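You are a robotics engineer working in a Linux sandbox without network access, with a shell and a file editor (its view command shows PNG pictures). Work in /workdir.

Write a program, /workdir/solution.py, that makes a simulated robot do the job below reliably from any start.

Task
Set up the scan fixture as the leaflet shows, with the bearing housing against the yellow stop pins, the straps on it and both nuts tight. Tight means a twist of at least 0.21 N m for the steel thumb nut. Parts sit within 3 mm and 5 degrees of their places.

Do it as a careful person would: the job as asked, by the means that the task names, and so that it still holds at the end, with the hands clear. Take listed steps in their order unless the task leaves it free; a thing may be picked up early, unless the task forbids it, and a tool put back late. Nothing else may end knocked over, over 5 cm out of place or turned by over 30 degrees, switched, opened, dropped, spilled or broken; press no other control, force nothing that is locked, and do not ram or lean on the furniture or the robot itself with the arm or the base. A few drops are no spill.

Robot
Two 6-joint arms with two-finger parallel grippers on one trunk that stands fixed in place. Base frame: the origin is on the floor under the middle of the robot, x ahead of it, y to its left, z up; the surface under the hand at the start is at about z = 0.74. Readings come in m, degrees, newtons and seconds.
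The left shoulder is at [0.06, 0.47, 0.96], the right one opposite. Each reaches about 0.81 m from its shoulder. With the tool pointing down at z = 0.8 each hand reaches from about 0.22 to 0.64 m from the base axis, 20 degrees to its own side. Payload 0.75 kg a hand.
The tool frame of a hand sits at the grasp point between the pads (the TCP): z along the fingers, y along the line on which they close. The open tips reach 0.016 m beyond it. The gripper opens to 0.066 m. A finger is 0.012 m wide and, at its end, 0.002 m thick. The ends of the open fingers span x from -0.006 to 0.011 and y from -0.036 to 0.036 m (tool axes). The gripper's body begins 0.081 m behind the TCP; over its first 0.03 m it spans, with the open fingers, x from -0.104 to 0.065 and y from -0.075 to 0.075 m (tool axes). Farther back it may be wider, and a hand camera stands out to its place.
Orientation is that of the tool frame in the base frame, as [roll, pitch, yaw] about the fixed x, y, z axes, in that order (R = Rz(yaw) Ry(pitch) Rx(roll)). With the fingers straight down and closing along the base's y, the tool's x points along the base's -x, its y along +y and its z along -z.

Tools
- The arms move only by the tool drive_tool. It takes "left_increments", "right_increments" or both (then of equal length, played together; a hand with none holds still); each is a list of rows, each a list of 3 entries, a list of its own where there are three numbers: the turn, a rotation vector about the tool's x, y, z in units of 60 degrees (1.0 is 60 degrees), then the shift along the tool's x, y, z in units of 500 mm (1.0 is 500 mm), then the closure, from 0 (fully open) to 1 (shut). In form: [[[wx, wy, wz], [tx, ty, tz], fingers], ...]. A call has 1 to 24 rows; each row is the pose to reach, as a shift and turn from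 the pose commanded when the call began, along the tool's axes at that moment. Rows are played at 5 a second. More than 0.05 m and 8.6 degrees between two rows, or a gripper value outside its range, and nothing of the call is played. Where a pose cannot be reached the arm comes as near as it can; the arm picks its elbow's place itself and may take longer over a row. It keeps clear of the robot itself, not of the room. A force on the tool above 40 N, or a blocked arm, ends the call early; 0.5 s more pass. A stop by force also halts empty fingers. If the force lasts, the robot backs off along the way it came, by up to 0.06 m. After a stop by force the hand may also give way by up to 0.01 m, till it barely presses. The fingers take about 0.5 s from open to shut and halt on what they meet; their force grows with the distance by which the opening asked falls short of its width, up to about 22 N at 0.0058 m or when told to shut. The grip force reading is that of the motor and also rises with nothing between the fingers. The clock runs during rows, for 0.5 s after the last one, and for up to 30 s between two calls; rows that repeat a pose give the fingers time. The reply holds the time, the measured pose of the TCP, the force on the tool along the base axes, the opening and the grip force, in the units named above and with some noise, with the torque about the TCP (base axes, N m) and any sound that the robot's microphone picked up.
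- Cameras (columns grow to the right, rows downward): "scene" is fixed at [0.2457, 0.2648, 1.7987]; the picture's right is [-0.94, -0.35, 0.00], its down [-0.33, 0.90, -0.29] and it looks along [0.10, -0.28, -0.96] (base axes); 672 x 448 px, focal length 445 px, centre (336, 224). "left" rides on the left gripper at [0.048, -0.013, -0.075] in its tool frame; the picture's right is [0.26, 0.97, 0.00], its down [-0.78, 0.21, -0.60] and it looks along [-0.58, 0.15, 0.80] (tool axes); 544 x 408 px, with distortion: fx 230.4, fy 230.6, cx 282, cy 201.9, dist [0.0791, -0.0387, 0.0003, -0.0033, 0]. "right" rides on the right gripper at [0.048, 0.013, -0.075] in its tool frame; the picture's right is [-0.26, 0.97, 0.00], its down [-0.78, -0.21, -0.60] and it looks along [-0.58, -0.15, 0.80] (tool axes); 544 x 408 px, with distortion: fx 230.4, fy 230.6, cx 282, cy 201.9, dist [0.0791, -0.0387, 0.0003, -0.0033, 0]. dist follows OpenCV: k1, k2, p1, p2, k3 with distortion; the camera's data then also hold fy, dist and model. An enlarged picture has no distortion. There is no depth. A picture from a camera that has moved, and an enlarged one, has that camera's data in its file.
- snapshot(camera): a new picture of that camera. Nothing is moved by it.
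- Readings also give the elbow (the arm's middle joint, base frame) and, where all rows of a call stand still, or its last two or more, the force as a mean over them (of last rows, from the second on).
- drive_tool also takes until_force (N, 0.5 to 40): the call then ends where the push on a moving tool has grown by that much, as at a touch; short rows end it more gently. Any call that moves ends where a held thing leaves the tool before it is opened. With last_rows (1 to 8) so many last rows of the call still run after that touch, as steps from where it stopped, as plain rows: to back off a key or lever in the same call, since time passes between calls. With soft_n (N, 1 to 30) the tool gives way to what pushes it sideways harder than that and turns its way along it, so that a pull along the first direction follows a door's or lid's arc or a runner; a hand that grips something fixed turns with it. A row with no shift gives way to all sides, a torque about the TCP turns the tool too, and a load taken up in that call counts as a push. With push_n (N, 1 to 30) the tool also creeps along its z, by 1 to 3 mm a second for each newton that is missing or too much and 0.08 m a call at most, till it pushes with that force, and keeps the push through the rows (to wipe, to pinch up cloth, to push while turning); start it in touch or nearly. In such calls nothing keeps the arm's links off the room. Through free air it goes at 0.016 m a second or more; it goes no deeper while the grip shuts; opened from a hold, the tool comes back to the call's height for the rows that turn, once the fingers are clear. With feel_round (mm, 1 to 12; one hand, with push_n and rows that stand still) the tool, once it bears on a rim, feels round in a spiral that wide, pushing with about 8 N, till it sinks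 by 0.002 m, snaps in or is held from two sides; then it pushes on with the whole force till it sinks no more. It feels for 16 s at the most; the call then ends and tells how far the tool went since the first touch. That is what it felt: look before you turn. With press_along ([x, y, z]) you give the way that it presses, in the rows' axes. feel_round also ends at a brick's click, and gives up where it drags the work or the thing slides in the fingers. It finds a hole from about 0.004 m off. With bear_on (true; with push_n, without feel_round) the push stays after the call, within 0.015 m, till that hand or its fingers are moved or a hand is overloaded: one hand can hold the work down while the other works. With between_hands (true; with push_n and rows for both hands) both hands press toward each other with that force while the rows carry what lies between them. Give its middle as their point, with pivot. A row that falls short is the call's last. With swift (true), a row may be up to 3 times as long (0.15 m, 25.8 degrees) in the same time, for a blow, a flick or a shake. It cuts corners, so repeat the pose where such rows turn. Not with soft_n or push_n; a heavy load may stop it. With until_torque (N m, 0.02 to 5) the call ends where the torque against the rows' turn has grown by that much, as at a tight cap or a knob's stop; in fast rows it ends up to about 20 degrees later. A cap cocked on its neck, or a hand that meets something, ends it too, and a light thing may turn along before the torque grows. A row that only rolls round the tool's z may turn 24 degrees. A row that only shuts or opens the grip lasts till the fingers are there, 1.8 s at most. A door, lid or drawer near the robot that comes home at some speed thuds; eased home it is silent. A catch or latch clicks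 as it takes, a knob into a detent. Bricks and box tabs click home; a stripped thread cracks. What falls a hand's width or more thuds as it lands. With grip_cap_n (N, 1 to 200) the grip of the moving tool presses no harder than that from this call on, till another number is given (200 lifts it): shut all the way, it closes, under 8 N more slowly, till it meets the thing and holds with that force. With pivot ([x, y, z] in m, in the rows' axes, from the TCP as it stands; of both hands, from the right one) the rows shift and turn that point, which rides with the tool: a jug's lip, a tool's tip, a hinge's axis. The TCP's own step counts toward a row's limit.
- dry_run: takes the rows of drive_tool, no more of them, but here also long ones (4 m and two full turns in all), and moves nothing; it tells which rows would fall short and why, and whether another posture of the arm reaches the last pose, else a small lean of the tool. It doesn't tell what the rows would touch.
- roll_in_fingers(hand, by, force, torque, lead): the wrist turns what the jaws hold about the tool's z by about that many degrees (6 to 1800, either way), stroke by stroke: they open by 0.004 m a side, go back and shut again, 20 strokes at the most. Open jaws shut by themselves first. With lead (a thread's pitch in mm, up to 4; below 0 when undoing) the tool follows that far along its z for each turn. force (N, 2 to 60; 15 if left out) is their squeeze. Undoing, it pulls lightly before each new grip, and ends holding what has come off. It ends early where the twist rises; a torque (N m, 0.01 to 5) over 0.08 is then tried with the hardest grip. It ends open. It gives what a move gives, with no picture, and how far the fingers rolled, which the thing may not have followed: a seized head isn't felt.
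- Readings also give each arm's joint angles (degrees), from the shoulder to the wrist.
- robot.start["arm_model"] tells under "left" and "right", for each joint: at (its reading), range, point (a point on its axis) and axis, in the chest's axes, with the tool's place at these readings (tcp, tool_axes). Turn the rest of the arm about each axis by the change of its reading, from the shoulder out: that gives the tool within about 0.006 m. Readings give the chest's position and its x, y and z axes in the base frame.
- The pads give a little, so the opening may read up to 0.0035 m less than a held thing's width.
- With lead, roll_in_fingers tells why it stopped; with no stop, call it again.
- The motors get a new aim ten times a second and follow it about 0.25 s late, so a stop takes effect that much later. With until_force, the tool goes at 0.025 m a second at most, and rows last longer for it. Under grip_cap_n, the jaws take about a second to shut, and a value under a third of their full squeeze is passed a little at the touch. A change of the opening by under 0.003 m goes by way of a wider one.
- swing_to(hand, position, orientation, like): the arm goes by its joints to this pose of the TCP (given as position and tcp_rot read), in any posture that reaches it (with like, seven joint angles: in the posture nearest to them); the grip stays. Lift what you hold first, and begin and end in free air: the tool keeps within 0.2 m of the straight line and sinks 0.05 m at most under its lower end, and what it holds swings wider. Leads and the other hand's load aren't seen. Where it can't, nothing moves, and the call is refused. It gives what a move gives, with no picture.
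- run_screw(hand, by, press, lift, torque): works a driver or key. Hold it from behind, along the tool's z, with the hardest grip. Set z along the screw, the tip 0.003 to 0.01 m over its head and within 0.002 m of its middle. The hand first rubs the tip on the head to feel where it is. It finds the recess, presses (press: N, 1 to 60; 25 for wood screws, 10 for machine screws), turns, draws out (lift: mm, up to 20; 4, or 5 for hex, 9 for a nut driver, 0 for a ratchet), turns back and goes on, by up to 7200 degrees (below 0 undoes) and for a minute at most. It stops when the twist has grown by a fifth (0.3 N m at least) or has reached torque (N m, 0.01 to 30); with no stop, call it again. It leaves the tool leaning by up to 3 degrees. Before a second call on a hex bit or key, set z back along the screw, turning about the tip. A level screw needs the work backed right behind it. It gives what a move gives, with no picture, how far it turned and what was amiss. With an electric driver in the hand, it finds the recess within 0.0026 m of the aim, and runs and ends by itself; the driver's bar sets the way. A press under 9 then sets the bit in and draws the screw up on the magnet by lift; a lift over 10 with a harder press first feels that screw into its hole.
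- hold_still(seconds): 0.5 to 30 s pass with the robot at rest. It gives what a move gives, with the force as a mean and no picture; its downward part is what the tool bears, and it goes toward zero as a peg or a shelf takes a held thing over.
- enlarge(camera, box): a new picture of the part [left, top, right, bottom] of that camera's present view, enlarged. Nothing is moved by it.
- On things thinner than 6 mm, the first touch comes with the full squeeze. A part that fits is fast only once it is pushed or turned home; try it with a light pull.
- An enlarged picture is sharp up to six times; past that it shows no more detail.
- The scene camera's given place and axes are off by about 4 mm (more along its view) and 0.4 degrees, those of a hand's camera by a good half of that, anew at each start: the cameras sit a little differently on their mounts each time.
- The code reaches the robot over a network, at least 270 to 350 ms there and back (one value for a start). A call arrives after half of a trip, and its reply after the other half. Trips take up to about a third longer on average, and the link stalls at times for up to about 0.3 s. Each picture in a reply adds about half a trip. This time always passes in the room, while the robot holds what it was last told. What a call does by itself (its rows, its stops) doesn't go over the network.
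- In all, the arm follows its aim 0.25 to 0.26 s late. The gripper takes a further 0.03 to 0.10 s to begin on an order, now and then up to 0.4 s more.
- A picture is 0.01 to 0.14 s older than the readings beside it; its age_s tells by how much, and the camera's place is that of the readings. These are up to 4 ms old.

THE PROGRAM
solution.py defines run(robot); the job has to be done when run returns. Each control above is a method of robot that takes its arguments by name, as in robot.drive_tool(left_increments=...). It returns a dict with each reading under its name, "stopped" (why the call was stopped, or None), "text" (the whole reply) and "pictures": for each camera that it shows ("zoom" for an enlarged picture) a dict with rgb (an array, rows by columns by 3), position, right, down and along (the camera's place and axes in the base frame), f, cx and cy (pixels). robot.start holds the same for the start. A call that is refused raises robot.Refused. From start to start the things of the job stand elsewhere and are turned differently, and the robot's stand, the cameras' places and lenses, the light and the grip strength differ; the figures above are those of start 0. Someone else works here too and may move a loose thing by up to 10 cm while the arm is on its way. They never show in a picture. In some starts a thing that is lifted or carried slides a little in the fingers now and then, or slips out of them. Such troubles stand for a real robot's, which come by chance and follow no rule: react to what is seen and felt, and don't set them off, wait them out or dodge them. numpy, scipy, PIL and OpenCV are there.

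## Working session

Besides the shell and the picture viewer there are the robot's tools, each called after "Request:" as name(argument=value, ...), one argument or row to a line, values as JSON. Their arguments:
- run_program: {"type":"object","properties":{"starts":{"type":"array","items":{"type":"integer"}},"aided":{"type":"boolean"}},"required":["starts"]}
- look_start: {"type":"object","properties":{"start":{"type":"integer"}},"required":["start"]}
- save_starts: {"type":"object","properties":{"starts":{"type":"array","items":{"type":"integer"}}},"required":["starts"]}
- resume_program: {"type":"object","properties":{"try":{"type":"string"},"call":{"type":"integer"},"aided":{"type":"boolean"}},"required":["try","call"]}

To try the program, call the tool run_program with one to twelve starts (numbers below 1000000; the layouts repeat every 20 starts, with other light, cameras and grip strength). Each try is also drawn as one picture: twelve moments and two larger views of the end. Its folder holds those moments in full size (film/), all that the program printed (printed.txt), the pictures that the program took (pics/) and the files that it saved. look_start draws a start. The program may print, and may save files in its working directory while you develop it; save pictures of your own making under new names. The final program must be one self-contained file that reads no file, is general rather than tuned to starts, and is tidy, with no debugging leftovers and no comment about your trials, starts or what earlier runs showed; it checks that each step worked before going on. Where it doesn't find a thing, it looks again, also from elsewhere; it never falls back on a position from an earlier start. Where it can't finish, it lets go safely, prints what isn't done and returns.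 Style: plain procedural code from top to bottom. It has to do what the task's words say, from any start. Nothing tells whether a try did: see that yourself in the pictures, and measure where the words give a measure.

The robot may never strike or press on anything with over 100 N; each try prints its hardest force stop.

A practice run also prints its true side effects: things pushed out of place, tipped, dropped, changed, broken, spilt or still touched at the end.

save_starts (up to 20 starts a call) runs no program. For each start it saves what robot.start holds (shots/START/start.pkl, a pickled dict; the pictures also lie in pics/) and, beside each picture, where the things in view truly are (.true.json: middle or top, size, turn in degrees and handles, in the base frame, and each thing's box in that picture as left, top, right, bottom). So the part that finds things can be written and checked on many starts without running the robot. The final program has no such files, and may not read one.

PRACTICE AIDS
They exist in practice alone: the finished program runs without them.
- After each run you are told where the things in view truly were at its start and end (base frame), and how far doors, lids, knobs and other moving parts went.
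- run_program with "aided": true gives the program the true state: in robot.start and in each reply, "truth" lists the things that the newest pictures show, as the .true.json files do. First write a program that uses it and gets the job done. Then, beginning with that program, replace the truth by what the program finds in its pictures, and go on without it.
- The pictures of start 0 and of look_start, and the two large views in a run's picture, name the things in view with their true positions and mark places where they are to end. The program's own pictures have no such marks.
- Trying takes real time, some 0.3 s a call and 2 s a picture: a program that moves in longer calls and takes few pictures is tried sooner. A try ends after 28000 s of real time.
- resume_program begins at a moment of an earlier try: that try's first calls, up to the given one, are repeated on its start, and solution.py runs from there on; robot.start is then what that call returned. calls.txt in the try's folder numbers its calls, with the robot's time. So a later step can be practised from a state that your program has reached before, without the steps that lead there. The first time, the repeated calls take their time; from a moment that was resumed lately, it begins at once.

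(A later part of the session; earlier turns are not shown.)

View /tmp/sheet0.png

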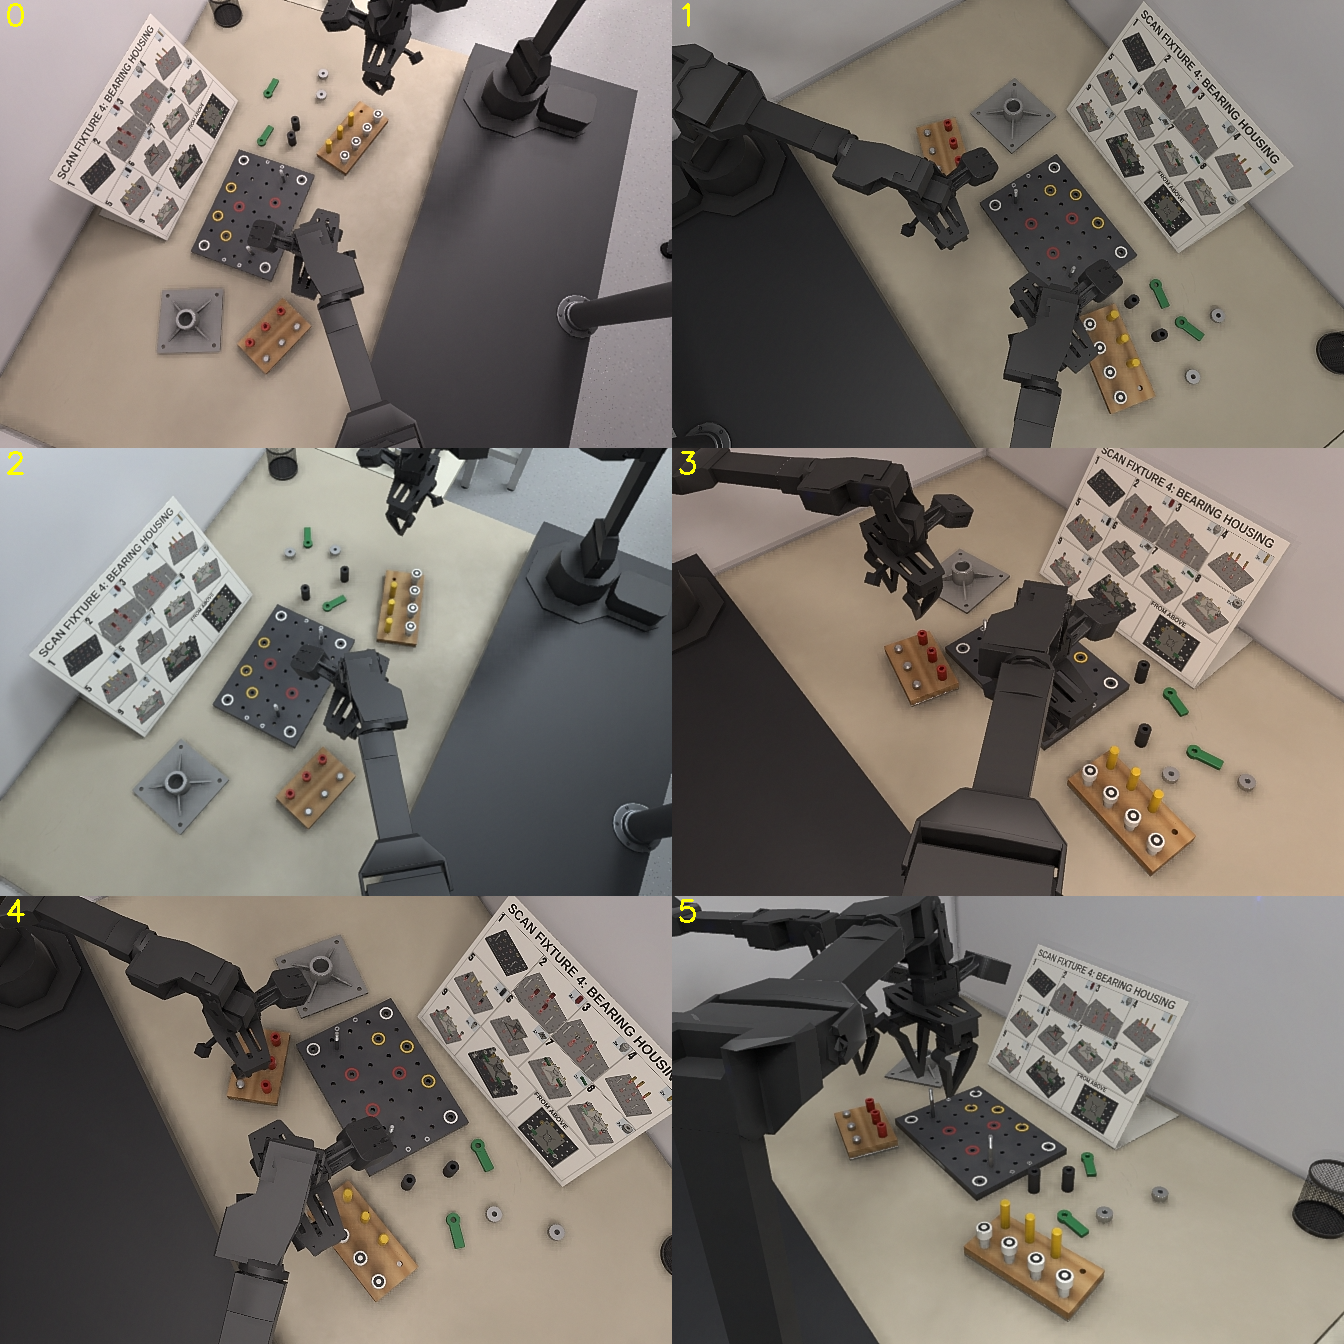

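View /tmp/sheet1.png

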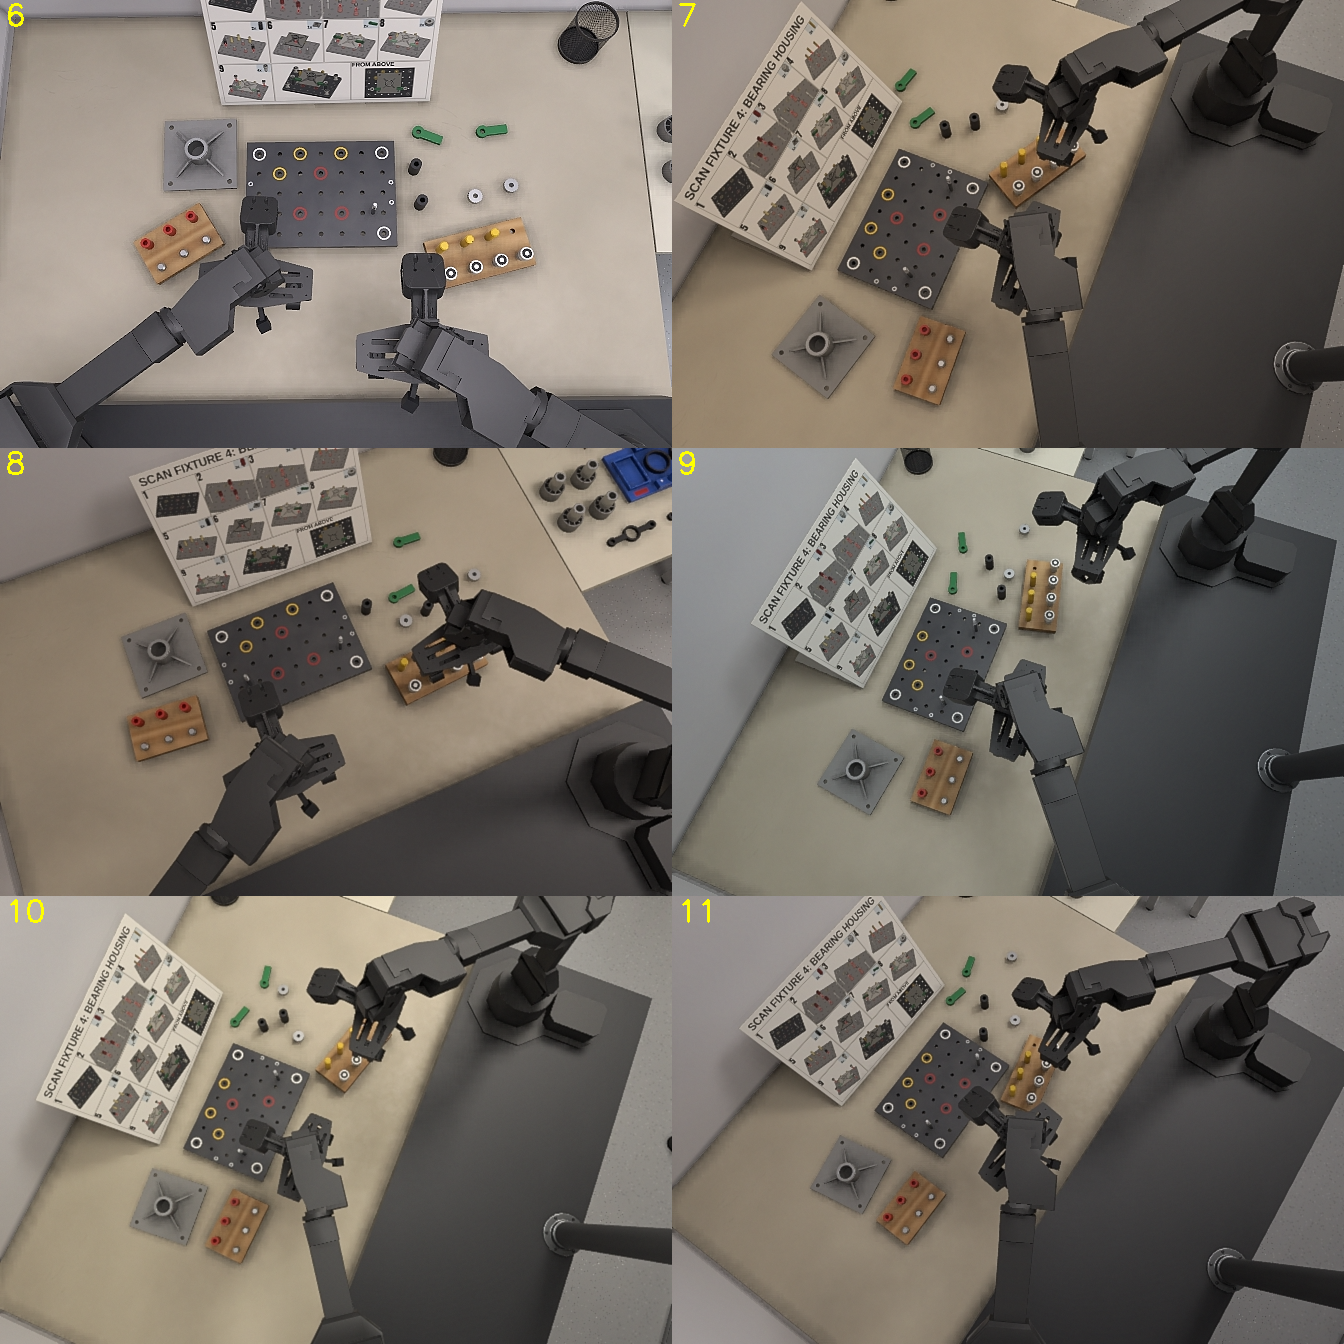

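View /tmp/sheet2.png

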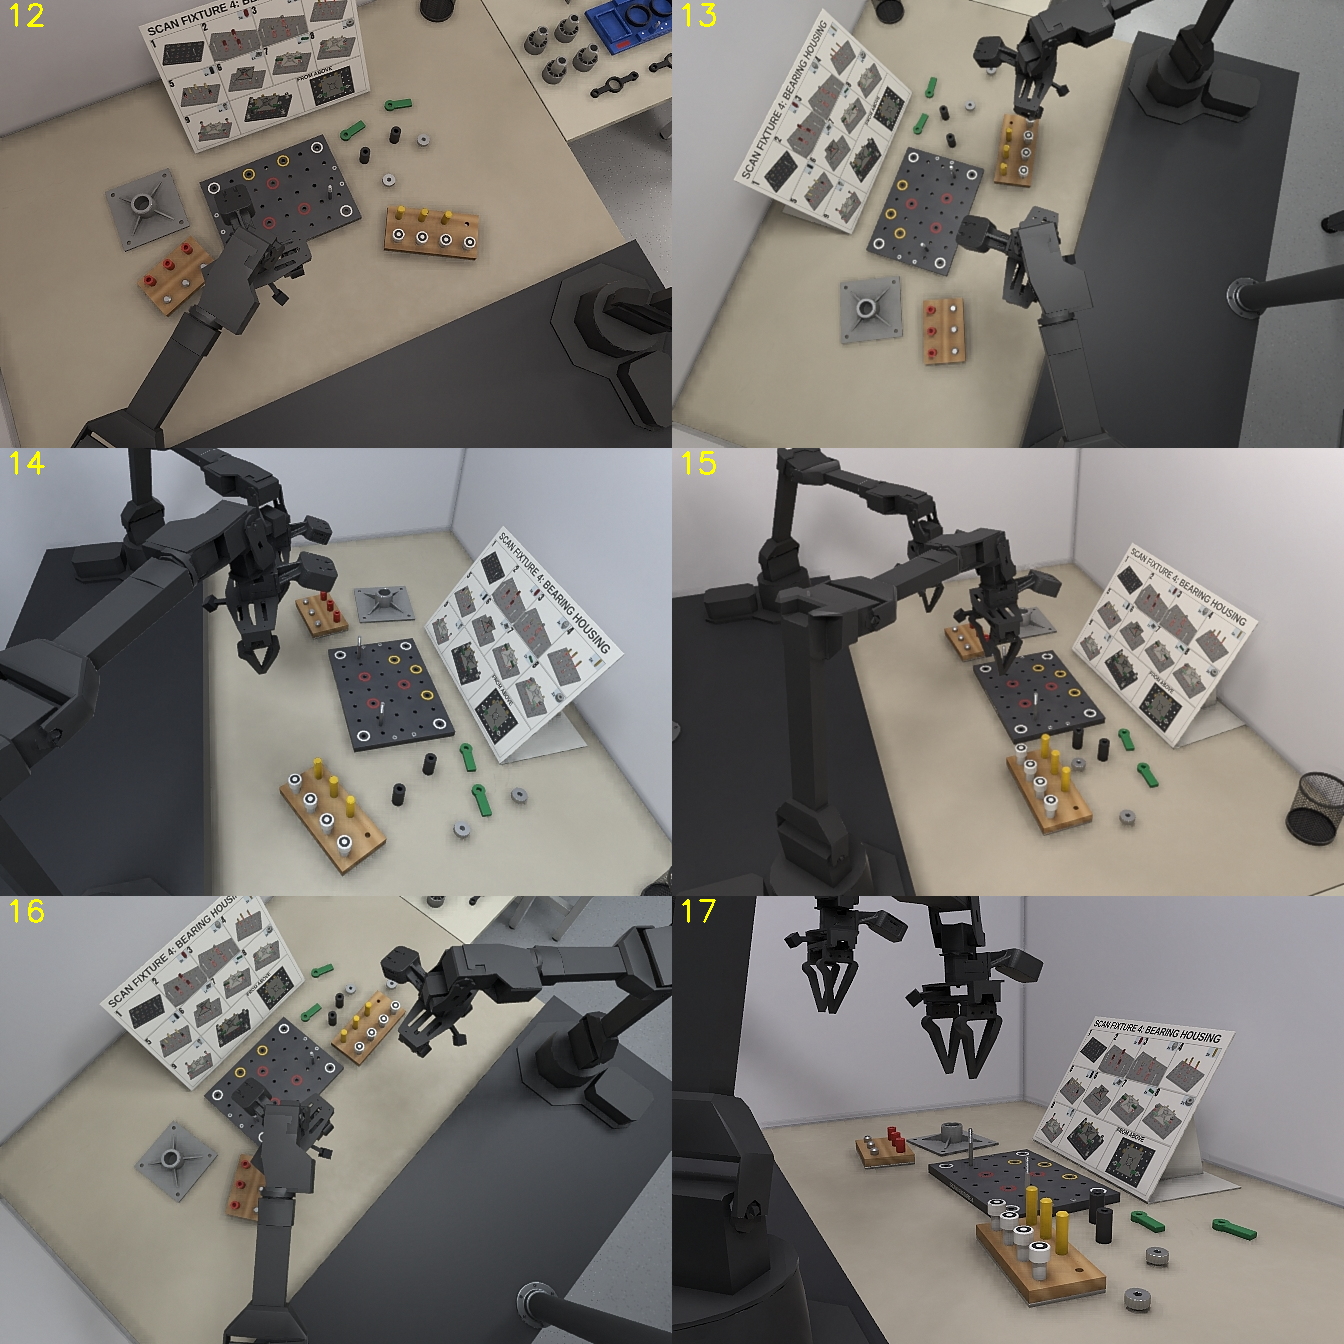

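```bash
cd /workdir; cat > solution.py <<'EOF'
import numpy as np, pickle
def run(robot):
    for (u,v) in [(435,40),(475,65),(515,95),(565,120),(415,80),(455,105),(492,130),(535,160),(395,120),(440,150),(497,195)]:
        r = robot.enlarge(camera='scene', box=[u-57,v-38,u+57,v+38])
    r = robot.enlarge(camera='scene', box=[400,290,540,430])
    r = robot.enlarge(camera='scene', box=[450,200,600,350])
    r = robot.enlarge(camera='scene', box=[200,170,310,260])
    r = robot.enlarge(camera='scene', box=[240,90,350,170])
EOF
cat > /tmp/t.py <<'EOF'
import json,glob
for s in range(20):
    seen={}
    for c in ('scene','left','right'):
        d=json.load(open(f'shots/{s}/pics/000_{c}.true.json'))
        for t in d['things']:
            seen[(t['name'],tuple(t['centre']))]=t
    names={}
    for (n,c),t in seen.items(): names.setdefault(n,[]).append((c,t['size'],t['yaw']))
    print(s,{n:len(v) for n,v in names.items()})
    for n,v in names.items():
        if n not in ('red standoff','rest button','yellow stop pin','white target post'): print('    ',n,v)
EOF
python3 /tmp/t.py | head -90
```

```text
0 {'red standoff': 3, 'rest button': 3, 'yellow stop pin': 3, 'white target post': 4, 'bearing housing': 1, 'clamp sleeve': 1, 'green clamp strap': 1}
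     bearing housing [((0.596, 0.294, 0.76), [0.144, 0.144, 0.04], -69.0)]
     clamp sleeve [((0.542, -0.215, 0.762), [0.022, 0.022, 0.044], -106.0)]
     green clamp strap [((0.617, -0.207, 0.745), [0.062, 0.024, 0.01], -98.0)]
1 {'red standoff': 3, 'rest button': 3, 'yellow stop pin': 3, 'white target post': 4, 'bearing housing': 1, 'clamp sleeve': 1, 'green clamp strap': 1}
     bearing housing [((0.643, 0.29, 0.76), [0.144, 0.144, 0.04], -82.0)]
     clamp sleeve [((0.588, -0.215, 0.762), [0.022, 0.022, 0.044], -93.0)]
     green clamp strap [((0.652, -0.234, 0.745), [0.062, 0.024, 0.01], -105.0)]
2 {'red standoff': 3, 'rest button': 3, 'yellow stop pin': 3, 'white target post': 4, 'bearing housing': 1, 'clamp sleeve': 1, 'green clamp strap': 1}
     bearing housing [((0.628, 0.325, 0.76), [0.144, 0.144, 0.04], -101.0)]
     clamp sleeve [((0.615, -0.2, 0.762), [0.022, 0.022, 0.044], -89.0)]
     green clamp strap [((0.545, -0.215, 0.745), [0.062, 0.024, 0.01], -122.0)]
3 {'red standoff': 3, 'rest button': 3, 'yellow stop pin': 3, 'white target post': 4, 'bearing housing': 1, 'clamp sleeve': 1, 'green clamp strap': 1}
     bearing housing [((0.602, 0.286, 0.76), [0.144, 0.144, 0.04], -77.0)]
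     clamp sleeve [((0.697, -0.141, 0.762), [0.022, 0.022, 0.044], -127.0)]
     green clamp strap [((0.705, -0.22, 0.745), [0.062, 0.024, 0.01], -106.0)]
4 {'red standoff': 3, 'rest button': 3, 'yellow stop pin': 3, 'white target post': 4, 'bearing housing': 1, 'clamp sleeve': 1, 'green clamp strap': 1}
     bearing housing [((0.568, 0.259, 0.76), [0.144, 0.144, 0.04], -96.0)]
     clamp sleeve [((0.585, -0.205, 0.762), [0.022, 0.022, 0.044], -87.0)]
     green clamp strap [((0.654, -0.208, 0.745), [0.062, 0.024, 0.01], -96.0)]
5 {'red standoff': 3, 'rest button': 3, 'yellow stop pin': 3, 'white target post': 4, 'bearing housing': 1, 'clamp sleeve': 1, 'green clamp strap': 1}
     bearing housing [((0.624, 0.307, 0.76), [0.144, 0.144, 0.04], -58.0)]
     clamp sleeve [((0.549, -0.184, 0.762), [0.022, 0.022, 0.044], -75.0)]
     green clamp strap [((0.671, -0.197, 0.745), [0.062, 0.024, 0.01], -125.0)]
6 {'red standoff': 3, 'rest button': 3, 'yellow stop pin': 3, 'white target post': 4, 'bearing housing': 1, 'clamp sleeve': 1, 'green clamp strap': 1}
     bearing housing [((0.643, 0.239, 0.76), [0.144, 0.144, 0.04], -88.0)]
     clamp sleeve [((0.606, -0.183, 0.762), [0.022, 0.022, 0.044], -97.0)]
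     green clamp strap [((0.676, -0.212, 0.745), [0.062, 0.024, 0.01], -112.0)]
7 {'red standoff': 3, 'rest button': 3, 'yellow stop pin': 3, 'white target post': 4, 'bearing housing': 1, 'clamp sleeve': 1, 'green clamp strap': 1}
     bearing housing [((0.622, 0.288, 0.76), [0.144, 0.144, 0.04], -103.0)]
     clamp sleeve [((0.585, -0.221, 0.762), [0.022, 0.022, 0.044], -61.0)]
     green clamp strap [((0.651, -0.234, 0.745), [0.062, 0.024, 0.01], -117.0)]
8 {'red standoff': 3, 'rest button': 3, 'yellow stop pin': 3, 'white target post': 4, 'bearing housing': 1, 'clamp sleeve': 1, 'green clamp strap': 1}
     bearing housing [((0.653, 0.247, 0.76), [0.144, 0.144, 0.04], -90.0)]
     clamp sleeve [((0.579, -0.186, 0.762), [0.022, 0.022, 0.044], -62.0)]
     green clamp strap [((0.584, -0.273, 0.745), [0.062, 0.024, 0.01], -84.0)]
9 {'red standoff': 3, 'rest button': 3, 'yellow stop pin': 3, 'white target post': 4, 'bearing housing': 1, 'clamp sleeve': 1, 'green clamp strap': 1}
     bearing housing [((0.64, 0.31, 0.76), [0.144, 0.144, 0.04], -97.0)]
     clamp sleeve [((0.495, -0.218, 0.762), [0.022, 0.022, 0.044], -75.0)]
     green clamp strap [((0.626, -0.207, 0.745), [0.062, 0.024, 0.01], -71.0)]
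10 {'red standoff': 3, 'rest button': 3, 'yellow stop pin': 3, 'white target post': 4, 'bearing housing': 1, 'clamp sleeve': 1, 'green clamp strap': 1}
     bearing housing [((0.637, 0.282, 0.76), [0.144, 0.144, 0.04], -86.0)]
     clamp sleeve [((0.609, -0.214, 0.762), [0.022, 0.022, 0.044], -92.0)]
     green clamp strap [((0.68, -0.217, 0.745), [0.062, 0.024, 0.01], -105.0)]
11 {'red standoff': 3, 'rest button': 3, 'yellow stop pin': 3, 'white target post': 4, 'bearing housing': 1, 'clamp sleeve': 1, 'green clamp strap': 1}
     bearing housing [((0.614, 0.302, 0.76), [0.144, 0.144, 0.04], -81.0)]
     clamp sleeve [((0.553, -0.173, 0.762), [0.022, 0.022, 0.044], -94.0)]
     green clamp strap [((0.684, -0.227, 0.745), [0.062, 0.024, 0.01], -102.0)]
12 {'red standoff': 3, 'rest button': 3, 'yellow stop pin': 3, 'white target post': 4, 'bearing housing': 1, 'clamp sleeve': 1, 'green clamp strap': 1}
     bearing housing [((0.656, 0.268, 0.76), [0.144, 0.144, 0.04], -90.0)]
     clamp sleeve [((0.576, -0.207, 0.762), [0.022, 0.022, 0.044], -73.0)]
     green clamp strap [((0.649, -0.211, 0.745), [0.062, 0.024, 0.01], -77.0)]
13 {'red standoff': 3, 'rest button': 3, 'yellow stop pin': 3, 'white target post': 4, 'bearing housing': 1, 'clamp sleeve': 1, 'green clamp strap': 1}
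     bearing housing [((0.601, 0.274, 0.76), [0.144, 0.144, 0.04], -66.0)]
     clamp sleeve [((0.559, -0.191, 0.762), [0.022, 0.022, 0.044], -64.0)]
     green clamp strap [((0.658, -0.22, 0.745), [0.062, 0.024, 0.01], -96.0)]
14 {'red standoff': 3, 'rest button': 3, 'yellow stop pin': 3, 'white target post': 4, 'bearing housing': 1, 'clamp sleeve': 1, 'green clamp strap': 1}
     bearing housing [((0.633, 0.305, 0.76), [0.144, 0.144, 0.04], -96.0)]
     clamp sleeve [((0.584, -0.214, 0.762), [0.022, 0.022, 0.044], -76.0)]
     green clamp strap [((0.669, -0.202, 0.745), [0.062, 0.024, 0.01], -99.0)]
15 {'rest button': 3, 'yellow stop pin': 3, 'red standoff': 2, 'white target post': 4, 'bearing housing': 1, 'clamp sleeve': 2, 'green clamp strap': 1}
     bearing housing [((0.646, 0.315, 0.76), [0.144, 0.144, 0.04], -90.0)]
     clamp sleeve [((0.574, -0.193, 0.762), [0.022, 0.022, 0.044], -103.0), ((0.607, -0.243, 0.762), [0.022, 0.022, 0.044], -72.0)]
     green clamp strap [((0.677, -0.214, 0.745), [0.062, 0.024, 0.01], -103.0)]
16 {'red standoff': 3, 'rest button': 3, 'yellow stop pin': 3, 'white target post': 4, 'bearing housing': 1, 'clamp sleeve': 1, 'green clamp strap': 1}
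     bearing housing [((0.599, 0.303, 0.76), [0.144, 0.144, 0.04], -85.0)]
     clamp sleeve [((0.562, -0.222, 0.762), [0.022, 0.022, 0.044], -65.0)]
     green clamp strap [((0.622, -0.203, 0.745), [0.062, 0.024, 0.01], -97.0)]
17 {'red standoff': 3, 'rest button': 3, 'yellow stop pin': 3, 'white target post': 4, 'bearing housing': 1, 'clamp sleeve': 1, 'green clamp strap': 1}
     bearing housing [((0.573, 0.309, 0.76), [0.144, 0.144, 0.04], -81.0)]
     clamp sleeve [((0.55, -0.249, 0.762), [0.022, 0.022, 0.044], -111.0)]
     green clamp strap [((0.638, -0.235, 0.745), [0.062, 0.024, 0.01], -94.0)]
18 {'red standoff': 3, 'yellow stop pin': 3, 'rest button': 2, 'white target post': 4, 'bearing housing': 1, 'clamp sleeve': 2, 'green clamp strap': 1}
     bearing housing [((0.65, 0.256, 0.76), [0.144, 0.144, 0.04], -90.0)]
     clamp sleeve [((0.707, -0.202, 0.762), [0.022, 0.022, 0.044], -109.0), ((0.605, -0.286, 0.762), [0.022, 0.022, 0.044], -54.0)]
     green clamp strap [((0.579, -0.209, 0.745), [0.062, 0.024, 0.01], -65.0)]
19 {'red standoff': 3, 'rest button': 3, 'yellow stop pin': 3, 'white target post': 4, 'bearing housing': 1, 'clamp sleeve': 1, 'green clamp strap': 1}
     bearing housing [((0.611, 0.254, 0.76), [0.144, 0.144, 0.04], -100.0)]
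     clamp sleeve [((0.584, -0.205, 0.762), [0.022, 0.022, 0.044], -116.0)]
     green clamp strap [((0.672, -0.223, 0.745), [0.062, 0.024, 0.01], -90.0)]
```

Request:
run_program(
  starts=[3],
  aided=true,
)

```text
start 3: the program ran to its end; ended at 6 s after 15 calls; force stops 0; side effects: none; picture: runs/003_start3/film.png
truly, at the start (base frame, m): red standoff middle [0.426, 0.177, 0.769], turned -103.0 degrees; rest button middle [0.377, 0.188, 0.762], turned -103.0 degrees; yellow stop pin middle [0.509, -0.244, 0.781], turned -92.0 degrees; red standoff middle [0.415, 0.13, 0.769], turned -103.0 degrees; rest button middle [0.366, 0.141, 0.762], turned -103.0 degrees; yellow stop pin middle [0.507, -0.292, 0.781], turned -92.0 degrees; red standoff middle [0.404, 0.083, 0.769], turned -103.0 degrees; rest button middle [0.355, 0.095, 0.762], turned -103.0 degrees; yellow stop pin middle [0.505, -0.34, 0.781], turned -92.0 degrees; white target post middle [0.459, -0.242, 0.774], turned -92.0 degrees; white target post middle [0.457, -0.29, 0.774], turned -92.0 degrees; white target post middle [0.455, -0.338, 0.774], turned -92.0 degrees; white target post middle [0.453, -0.386, 0.774], turned -92.0 degrees; bearing housing middle [0.602, 0.286, 0.76], turned -77.0 degrees; clamp sleeve middle [0.697, -0.141, 0.762], turned -127.0 degrees; green clamp strap middle [0.705, -0.22, 0.745], turned -106.0 degrees
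truly, at the end (base frame, m): red standoff middle [0.426, 0.177, 0.769], turned -103.0 degrees; rest button middle [0.377, 0.188, 0.762], turned -103.0 degrees; yellow stop pin middle [0.509, -0.244, 0.781], turned -92.0 degrees; red standoff middle [0.415, 0.13, 0.769], turned -103.0 degrees; rest button middle [0.366, 0.141, 0.762], turned -103.0 degrees; yellow stop pin middle [0.507, -0.292, 0.781], turned -92.0 degrees; red standoff middle [0.404, 0.083, 0.769], turned -103.0 degrees; rest button middle [0.355, 0.095, 0.762], turned -103.0 degrees; yellow stop pin middle [0.505, -0.34, 0.781], turned -92.0 degrees; white target post middle [0.459, -0.242, 0.774], turned -92.0 degrees; white target post middle [0.457, -0.29, 0.774], turned -92.0 degrees; white target post middle [0.455, -0.338, 0.774], turned -92.0 degrees; white target post middle [0.453, -0.386, 0.774], turned -92.0 degrees; bearing housing middle [0.602, 0.286, 0.76], turned -77.0 degrees; clamp sleeve middle [0.697, -0.141, 0.762], turned -127.0 degrees; green clamp strap middle [0.705, -0.22, 0.745], turned -106.0 degrees
```

```bash
cd /workdir; cat > tile.py <<'EOF'
import sys, cv2, numpy as np
def tile(files, out, cols=2, scale=1.0):
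    ims=[cv2.imread(f) if isinstance(f,str) else f for f in files]
    h=max(i.shape[0] for i in ims); w=max(i.shape[1] for i in ims)
    pad=[]
    for i,f in zip(ims,files):
        c=np.zeros((h,w,3),np.uint8); c[:i.shape[0],:i.shape[1]]=i
        if isinstance(f,str): cv2.putText(c,f.split('/')[-1][:-4],(3,14),0,0.5,(0,255,255),1)
        pad.append(c)
    while len(pad)%cols: pad.append(np.zeros((h,w,3),np.uint8))
    im=np.vstack([np.hstack(pad[i:i+cols]) for i in range(0,len(pad),cols)])
    if scale!=1: im=cv2.resize(im,None,fx=scale,fy=scale,interpolation=cv2.INTER_AREA if scale<1 else cv2.INTER_CUBIC)
    cv2.imwrite(out,im)
if __name__=='__main__':
    tile(sys.argv[4:], sys.argv[1], int(sys.argv[2]), float(sys.argv[3]))
EOF
P=runs/003_start3/pics; python3 tile.py /tmp/a.png 2 1 $P/00[1-6]_zoom.png;  python3 tile.py /tmp/b.png 2 1 $P/00[7-9]_zoom.png $P/01[01]_zoom.png;  python3 tile.py /tmp/c.png 2 1 $P/01[2-5]_zoom.png
```

```text
(no output)
```

View /tmp/a.png

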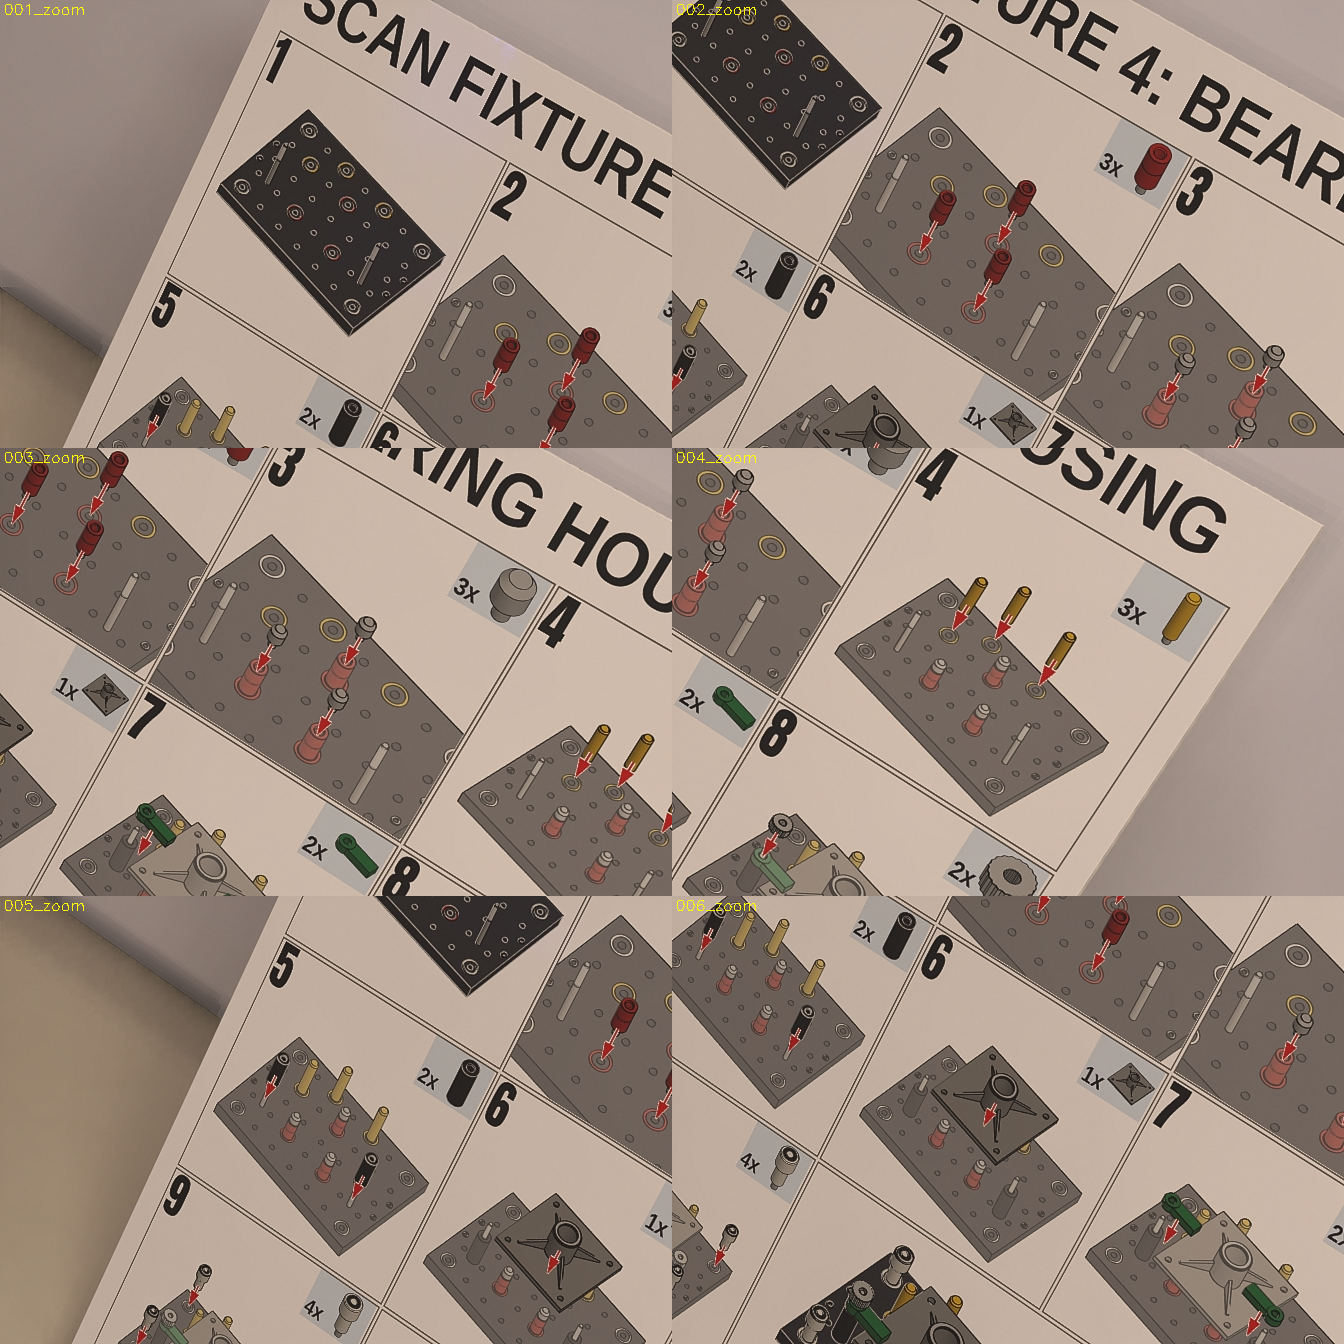

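View /tmp/b.png

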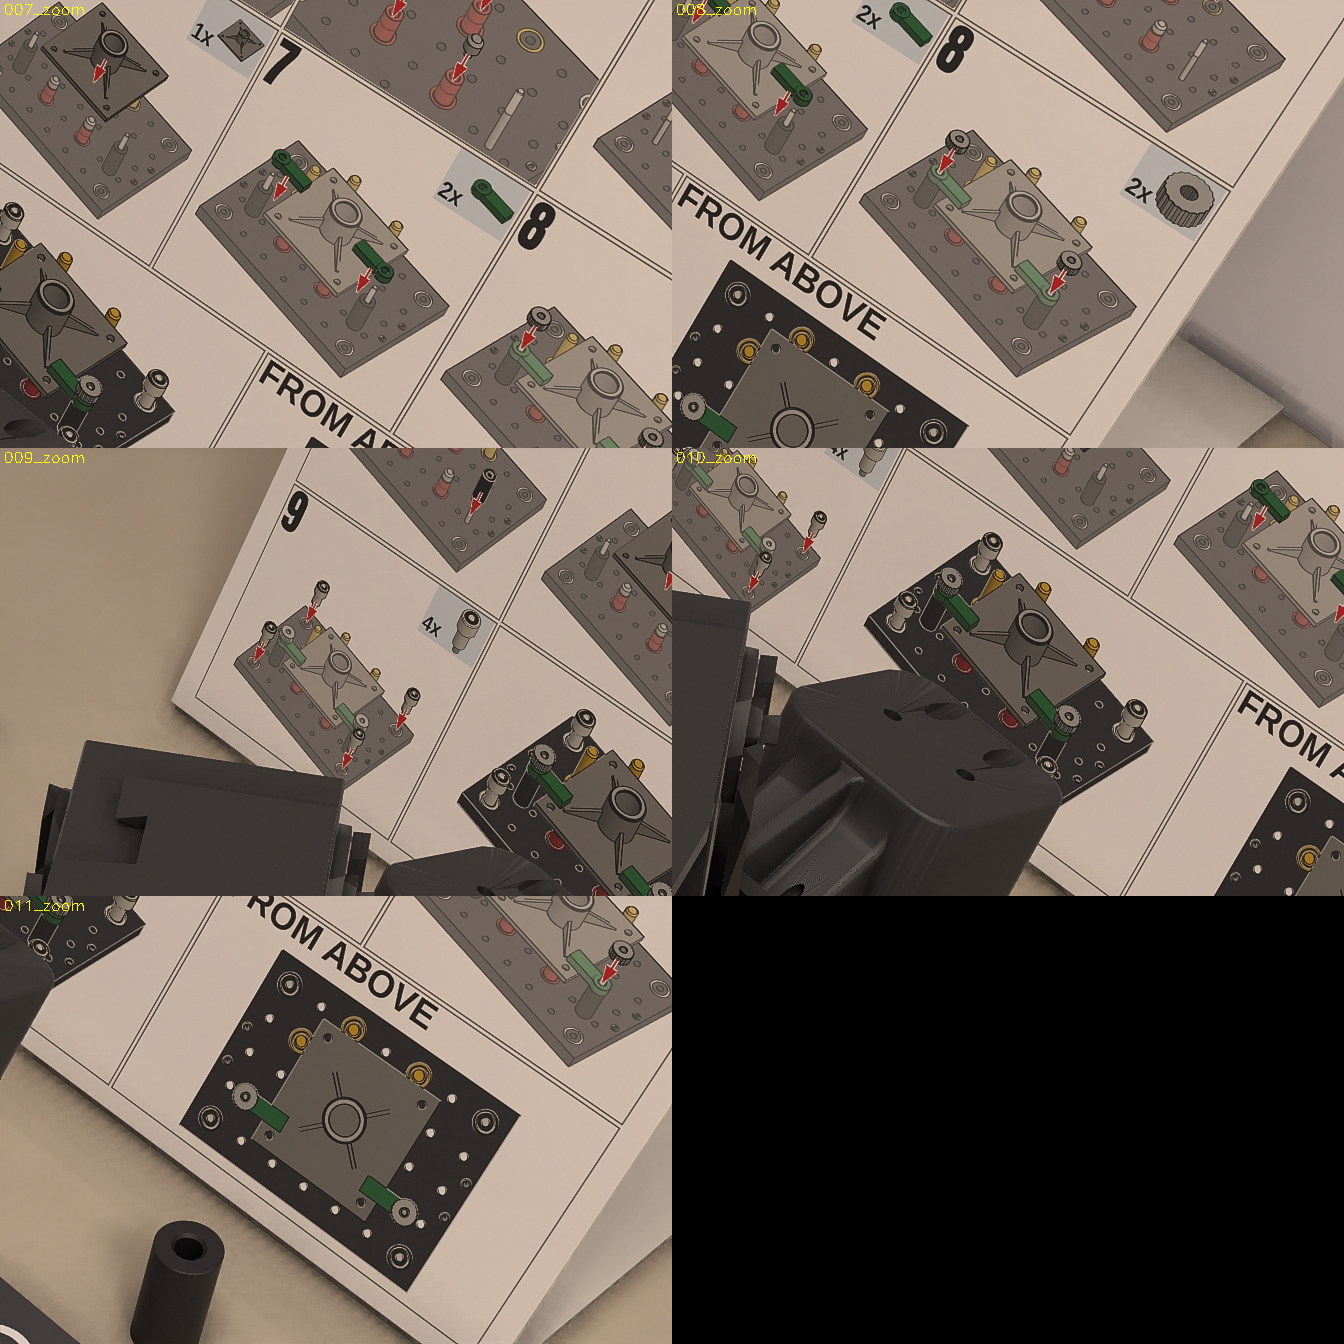

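View /tmp/c.png

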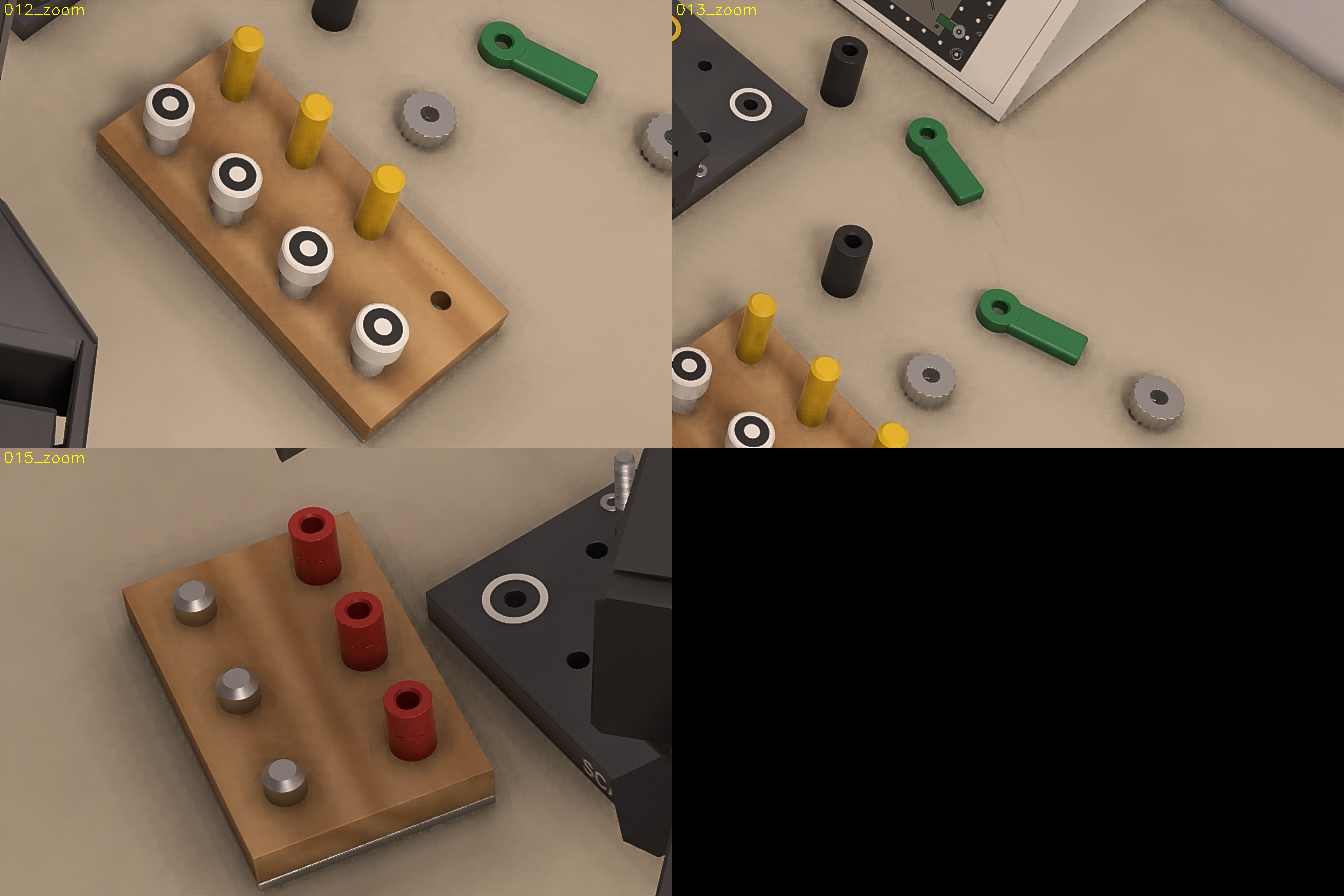

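```bash
cd /workdir; cat > solution.py <<'EOF'
import numpy as np, pickle, time
from scipy.spatial.transform import Rotation as Rot
def pose(r,h):
    return np.array(r[h+'_position']), Rot.from_euler('xyz', r[h+'_tcp_rot'], degrees=True).as_matrix()
def run(robot):
    log=[]
    st={'r':robot.start}
    def call(name, **kw):
        t=time.time()
        r=getattr(robot,name)(**kw)
        print(name, 'real %.1f'%(time.time()-t), 't',r.get('t'), list(r.get('pictures',{}).keys()), r.get('stopped'))
        if 'left_position' in r: st['r']=r
        return r
    def move(h,p,R,g=0,hold=0):
        p0,R0=pose(st['r'],h)
        d=R0.T@(np.array(p)-p0); w=Rot.from_matrix(R0.T@R).as_rotvec()
        n=int(max(1,np.ceil(np.linalg.norm(d)/0.03),np.ceil(np.degrees(np.linalg.norm(w))/6)))
        rows=[[list(np.degrees(w)*k/n/60),list(d*k/n/0.5),g] for k in list(range(1,n+1))+[n]*hold]
        r=call('drive_tool',**{h+'_increments':rows})
        print('  err',np.round((pose(r,h)[0]-p)*1000,1), r[h+'_tcp_rot'], r[h+'_ft_force'])
        return r
    D=np.diag([-1.,1,-1])
    r=move('right',[0.35,-0.35,1.0],D)
    print(r['text']); print({k:type(v) for k,v in r.items()}); print(type(r['pictures']))
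    r=move('left',[0.52,0.0,0.88],D)
    r=call('hold_still',seconds=0.5); print(r['text'])
    r=call('snapshot',camera='left'); print(r['text'], r.keys())
    r=call('enlarge',camera='left',box=[180,110,384,263]); print(r['text'], r.keys()); print({k:(v if k!='rgb' else v.shape) for k,v in r['pictures']['zoom'].items()})
    r=move('left',[0.52,0.0,0.88],D)
    r=move('left',[0.52,0.0,0.88],D)
    r=move('left',[0.52,0.0,0.88],D,g=1)
    r=call('enlarge',camera='left',box=[180,110,384,263])
    r=call('swing_to',hand='left',position=[0.5,0.05,0.9],orientation=[180,0,180]); print(r['text'])
    r=call('swing_to',hand='left',position=[0.5,0.051,0.9],orientation=[180,0,180]); print(r['text'])
    r=call('dry_run',left_increments=[[[0,0,0],[-0.6,0,0],0]]); print(r['text'])
EOF
```

```text
(no output)
```

Request:
run_program(
  starts=[0],
)

```text
start 0: the program crashed; ended at 11 s after 10 calls; force stops 0; side effects: none; picture: runs/004_start0/film.png
truly, at the start (base frame, m): red standoff middle [0.439, 0.291, 0.769], turned -114.0 degrees; rest button middle [0.393, 0.311, 0.762], turned -114.0 degrees; yellow stop pin middle [0.441, -0.216, 0.781], turned -106.0 degrees; red standoff middle [0.42, 0.247, 0.769], turned -114.0 degrees; rest button middle [0.374, 0.267, 0.762], turned -114.0 degrees; yellow stop pin middle [0.427, -0.262, 0.781], turned -106.0 degrees; red standoff middle [0.401, 0.203, 0.769], turned -114.0 degrees; rest button middle [0.355, 0.223, 0.762], turned -114.0 degrees; yellow stop pin middle [0.414, -0.308, 0.781], turned -106.0 degrees; white target post middle [0.393, -0.202, 0.774], turned -106.0 degrees; white target post middle [0.379, -0.248, 0.774], turned -106.0 degrees; white target post middle [0.366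, -0.294, 0.774], turned -106.0 degrees; white target post middle [0.352, -0.341, 0.774], turned -106.0 degrees; bearing housing middle [0.596, 0.294, 0.76], turned -69.0 degrees; clamp sleeve middle [0.542, -0.215, 0.762], turned -106.0 degrees; green clamp strap middle [0.617, -0.207, 0.745], turned -98.0 degrees
truly, at the end (base frame, m): red standoff middle [0.439, 0.291, 0.769], turned -114.0 degrees; rest button middle [0.393, 0.311, 0.762], turned -114.0 degrees; yellow stop pin middle [0.441, -0.216, 0.781], turned -106.0 degrees; red standoff middle [0.42, 0.247, 0.769], turned -114.0 degrees; rest button middle [0.374, 0.267, 0.762], turned -114.0 degrees; yellow stop pin middle [0.427, -0.262, 0.781], turned -106.0 degrees; red standoff middle [0.401, 0.203, 0.769], turned -114.0 degrees; rest button middle [0.355, 0.223, 0.762], turned -114.0 degrees; yellow stop pin middle [0.414, -0.308, 0.781], turned -106.0 degrees; white target post middle [0.393, -0.202, 0.774], turned -106.0 degrees; white target post middle [0.379, -0.248, 0.774], turned -106.0 degrees; white target post middle [0.366, -0.294, 0.774], turned -106.0 degrees; white target post middle [0.352, -0.341, 0.774], turned -106.0 degrees; bearing housing middle [0.596, 0.294, 0.76], turned -69.0 degrees; clamp sleeve middle [0.542, -0.215, 0.762], turned -106.0 degrees; green clamp strap middle [0.617, -0.207, 0.745], turned -98.0 degrees
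ctures': <class 'dict'>}
<class 'dict'>
drive_tool real 2.3 t 3.9 [] None
  err [-67.3  38.5  40. ] [179.8, -0.1, 180.0] [-4.2, 2.8, 1.5]
hold_still real 1.3 t 5.3 [] None
t: 5.3
left_position: [0.4518, 0.0394, 0.9175]
left_tcp_rot: [179.4, -0.5, -180.0]
left_ft_force: [-2.6, 2.6, 1.2]
left_mean force: [-2.89, 2.37, 1.12]
left_wrist_torque: [-0.07, -0.07, 0.14]
left_opening: 0.066
left_grasp_force: 0.1
left_joint angles: [47.7, 62.9, 0.0, 13.0, 0.0, 105.0, 47.6]
left_elbow: [0.2607, 0.2497, 1.0474]
right_position: [0.3506, -0.3465, 0.9991]
right_tcp_rot: [179.8, -0.1, -179.8]
right_ft_force: [5.2, 3.4, 1.5]
right_mean force: [5.31, 3.17, 1.18]
right_wrist_torque: [-0.07, 0.04, -0.08]
right_opening: 0.066
right_grasp_force: 0.0
right_joint angles: [22.9, -6.8, 0.0, 109.5, 0.2, 77.4, 22.6]
right_elbow: [0.0797, -0.4612, 1.2634]
chest position: [0.0, -0.0, 0.9599]
chest axes: [[1.0, 0.0, 0.0], [0.0, 1.0, 0.0], [0.0, 0.0, 1.0]]
snapshot real 1.9 t None ['left'] None
taken dict_keys(['stopped', 'text', 'taken', 'pictures'])
enlarge real 1.4 t None ['zoom'] None
2.70 times; it has an f, cx and cy of its own dict_keys(['stopped', 'text', '2.70 times; it has an f, cx and cy of its own', 'pictures'])
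{'position': array([0.4044, 0.0269, 0.9934]), 'right': array([-0.2559,  0.9666,  0.0114]), 'down': array([0.7803, 0.1996, 0.5928]), 'along': array([ 0.5707,  0.1606, -0.8053]), 'f': 622.7, 'cx': 270.8, 'cy': 245.4, 'age_s': 0.027, 'rgb': (410, 544, 3)}
drive_tool real 1.3 t 7.2 [] None
  err [-68.1  39.4  37.1] [179.4, -0.5, -180.0] [-2.6, 2.4, 0.7]
drive_tool real 1.1 t 8.2 [] None
  err [-67.1  38.7  35.9] [179.6, -0.4, 180.0] [-2.2, 1.4, 0.7]
drive_tool real 1.7 t 9.9 [] None
  err [-65.8  38.4  29.2] [179.4, -0.5, -180.0] [0.8, -0.7, -0.3]
enlarge real 1.4 t None ['zoom'] None
Traceback (most recent call last):
  File "solution.py", line 33, in run
    r=call('swing_to',hand='left',position=[0.5,0.05,0.9],orientation=[180,0,180]); print(r['text'])
  File "solution.py", line 10, in call
    r=getattr(robot,name)(**kw)
Refused: it found no way there; nothing moved
```

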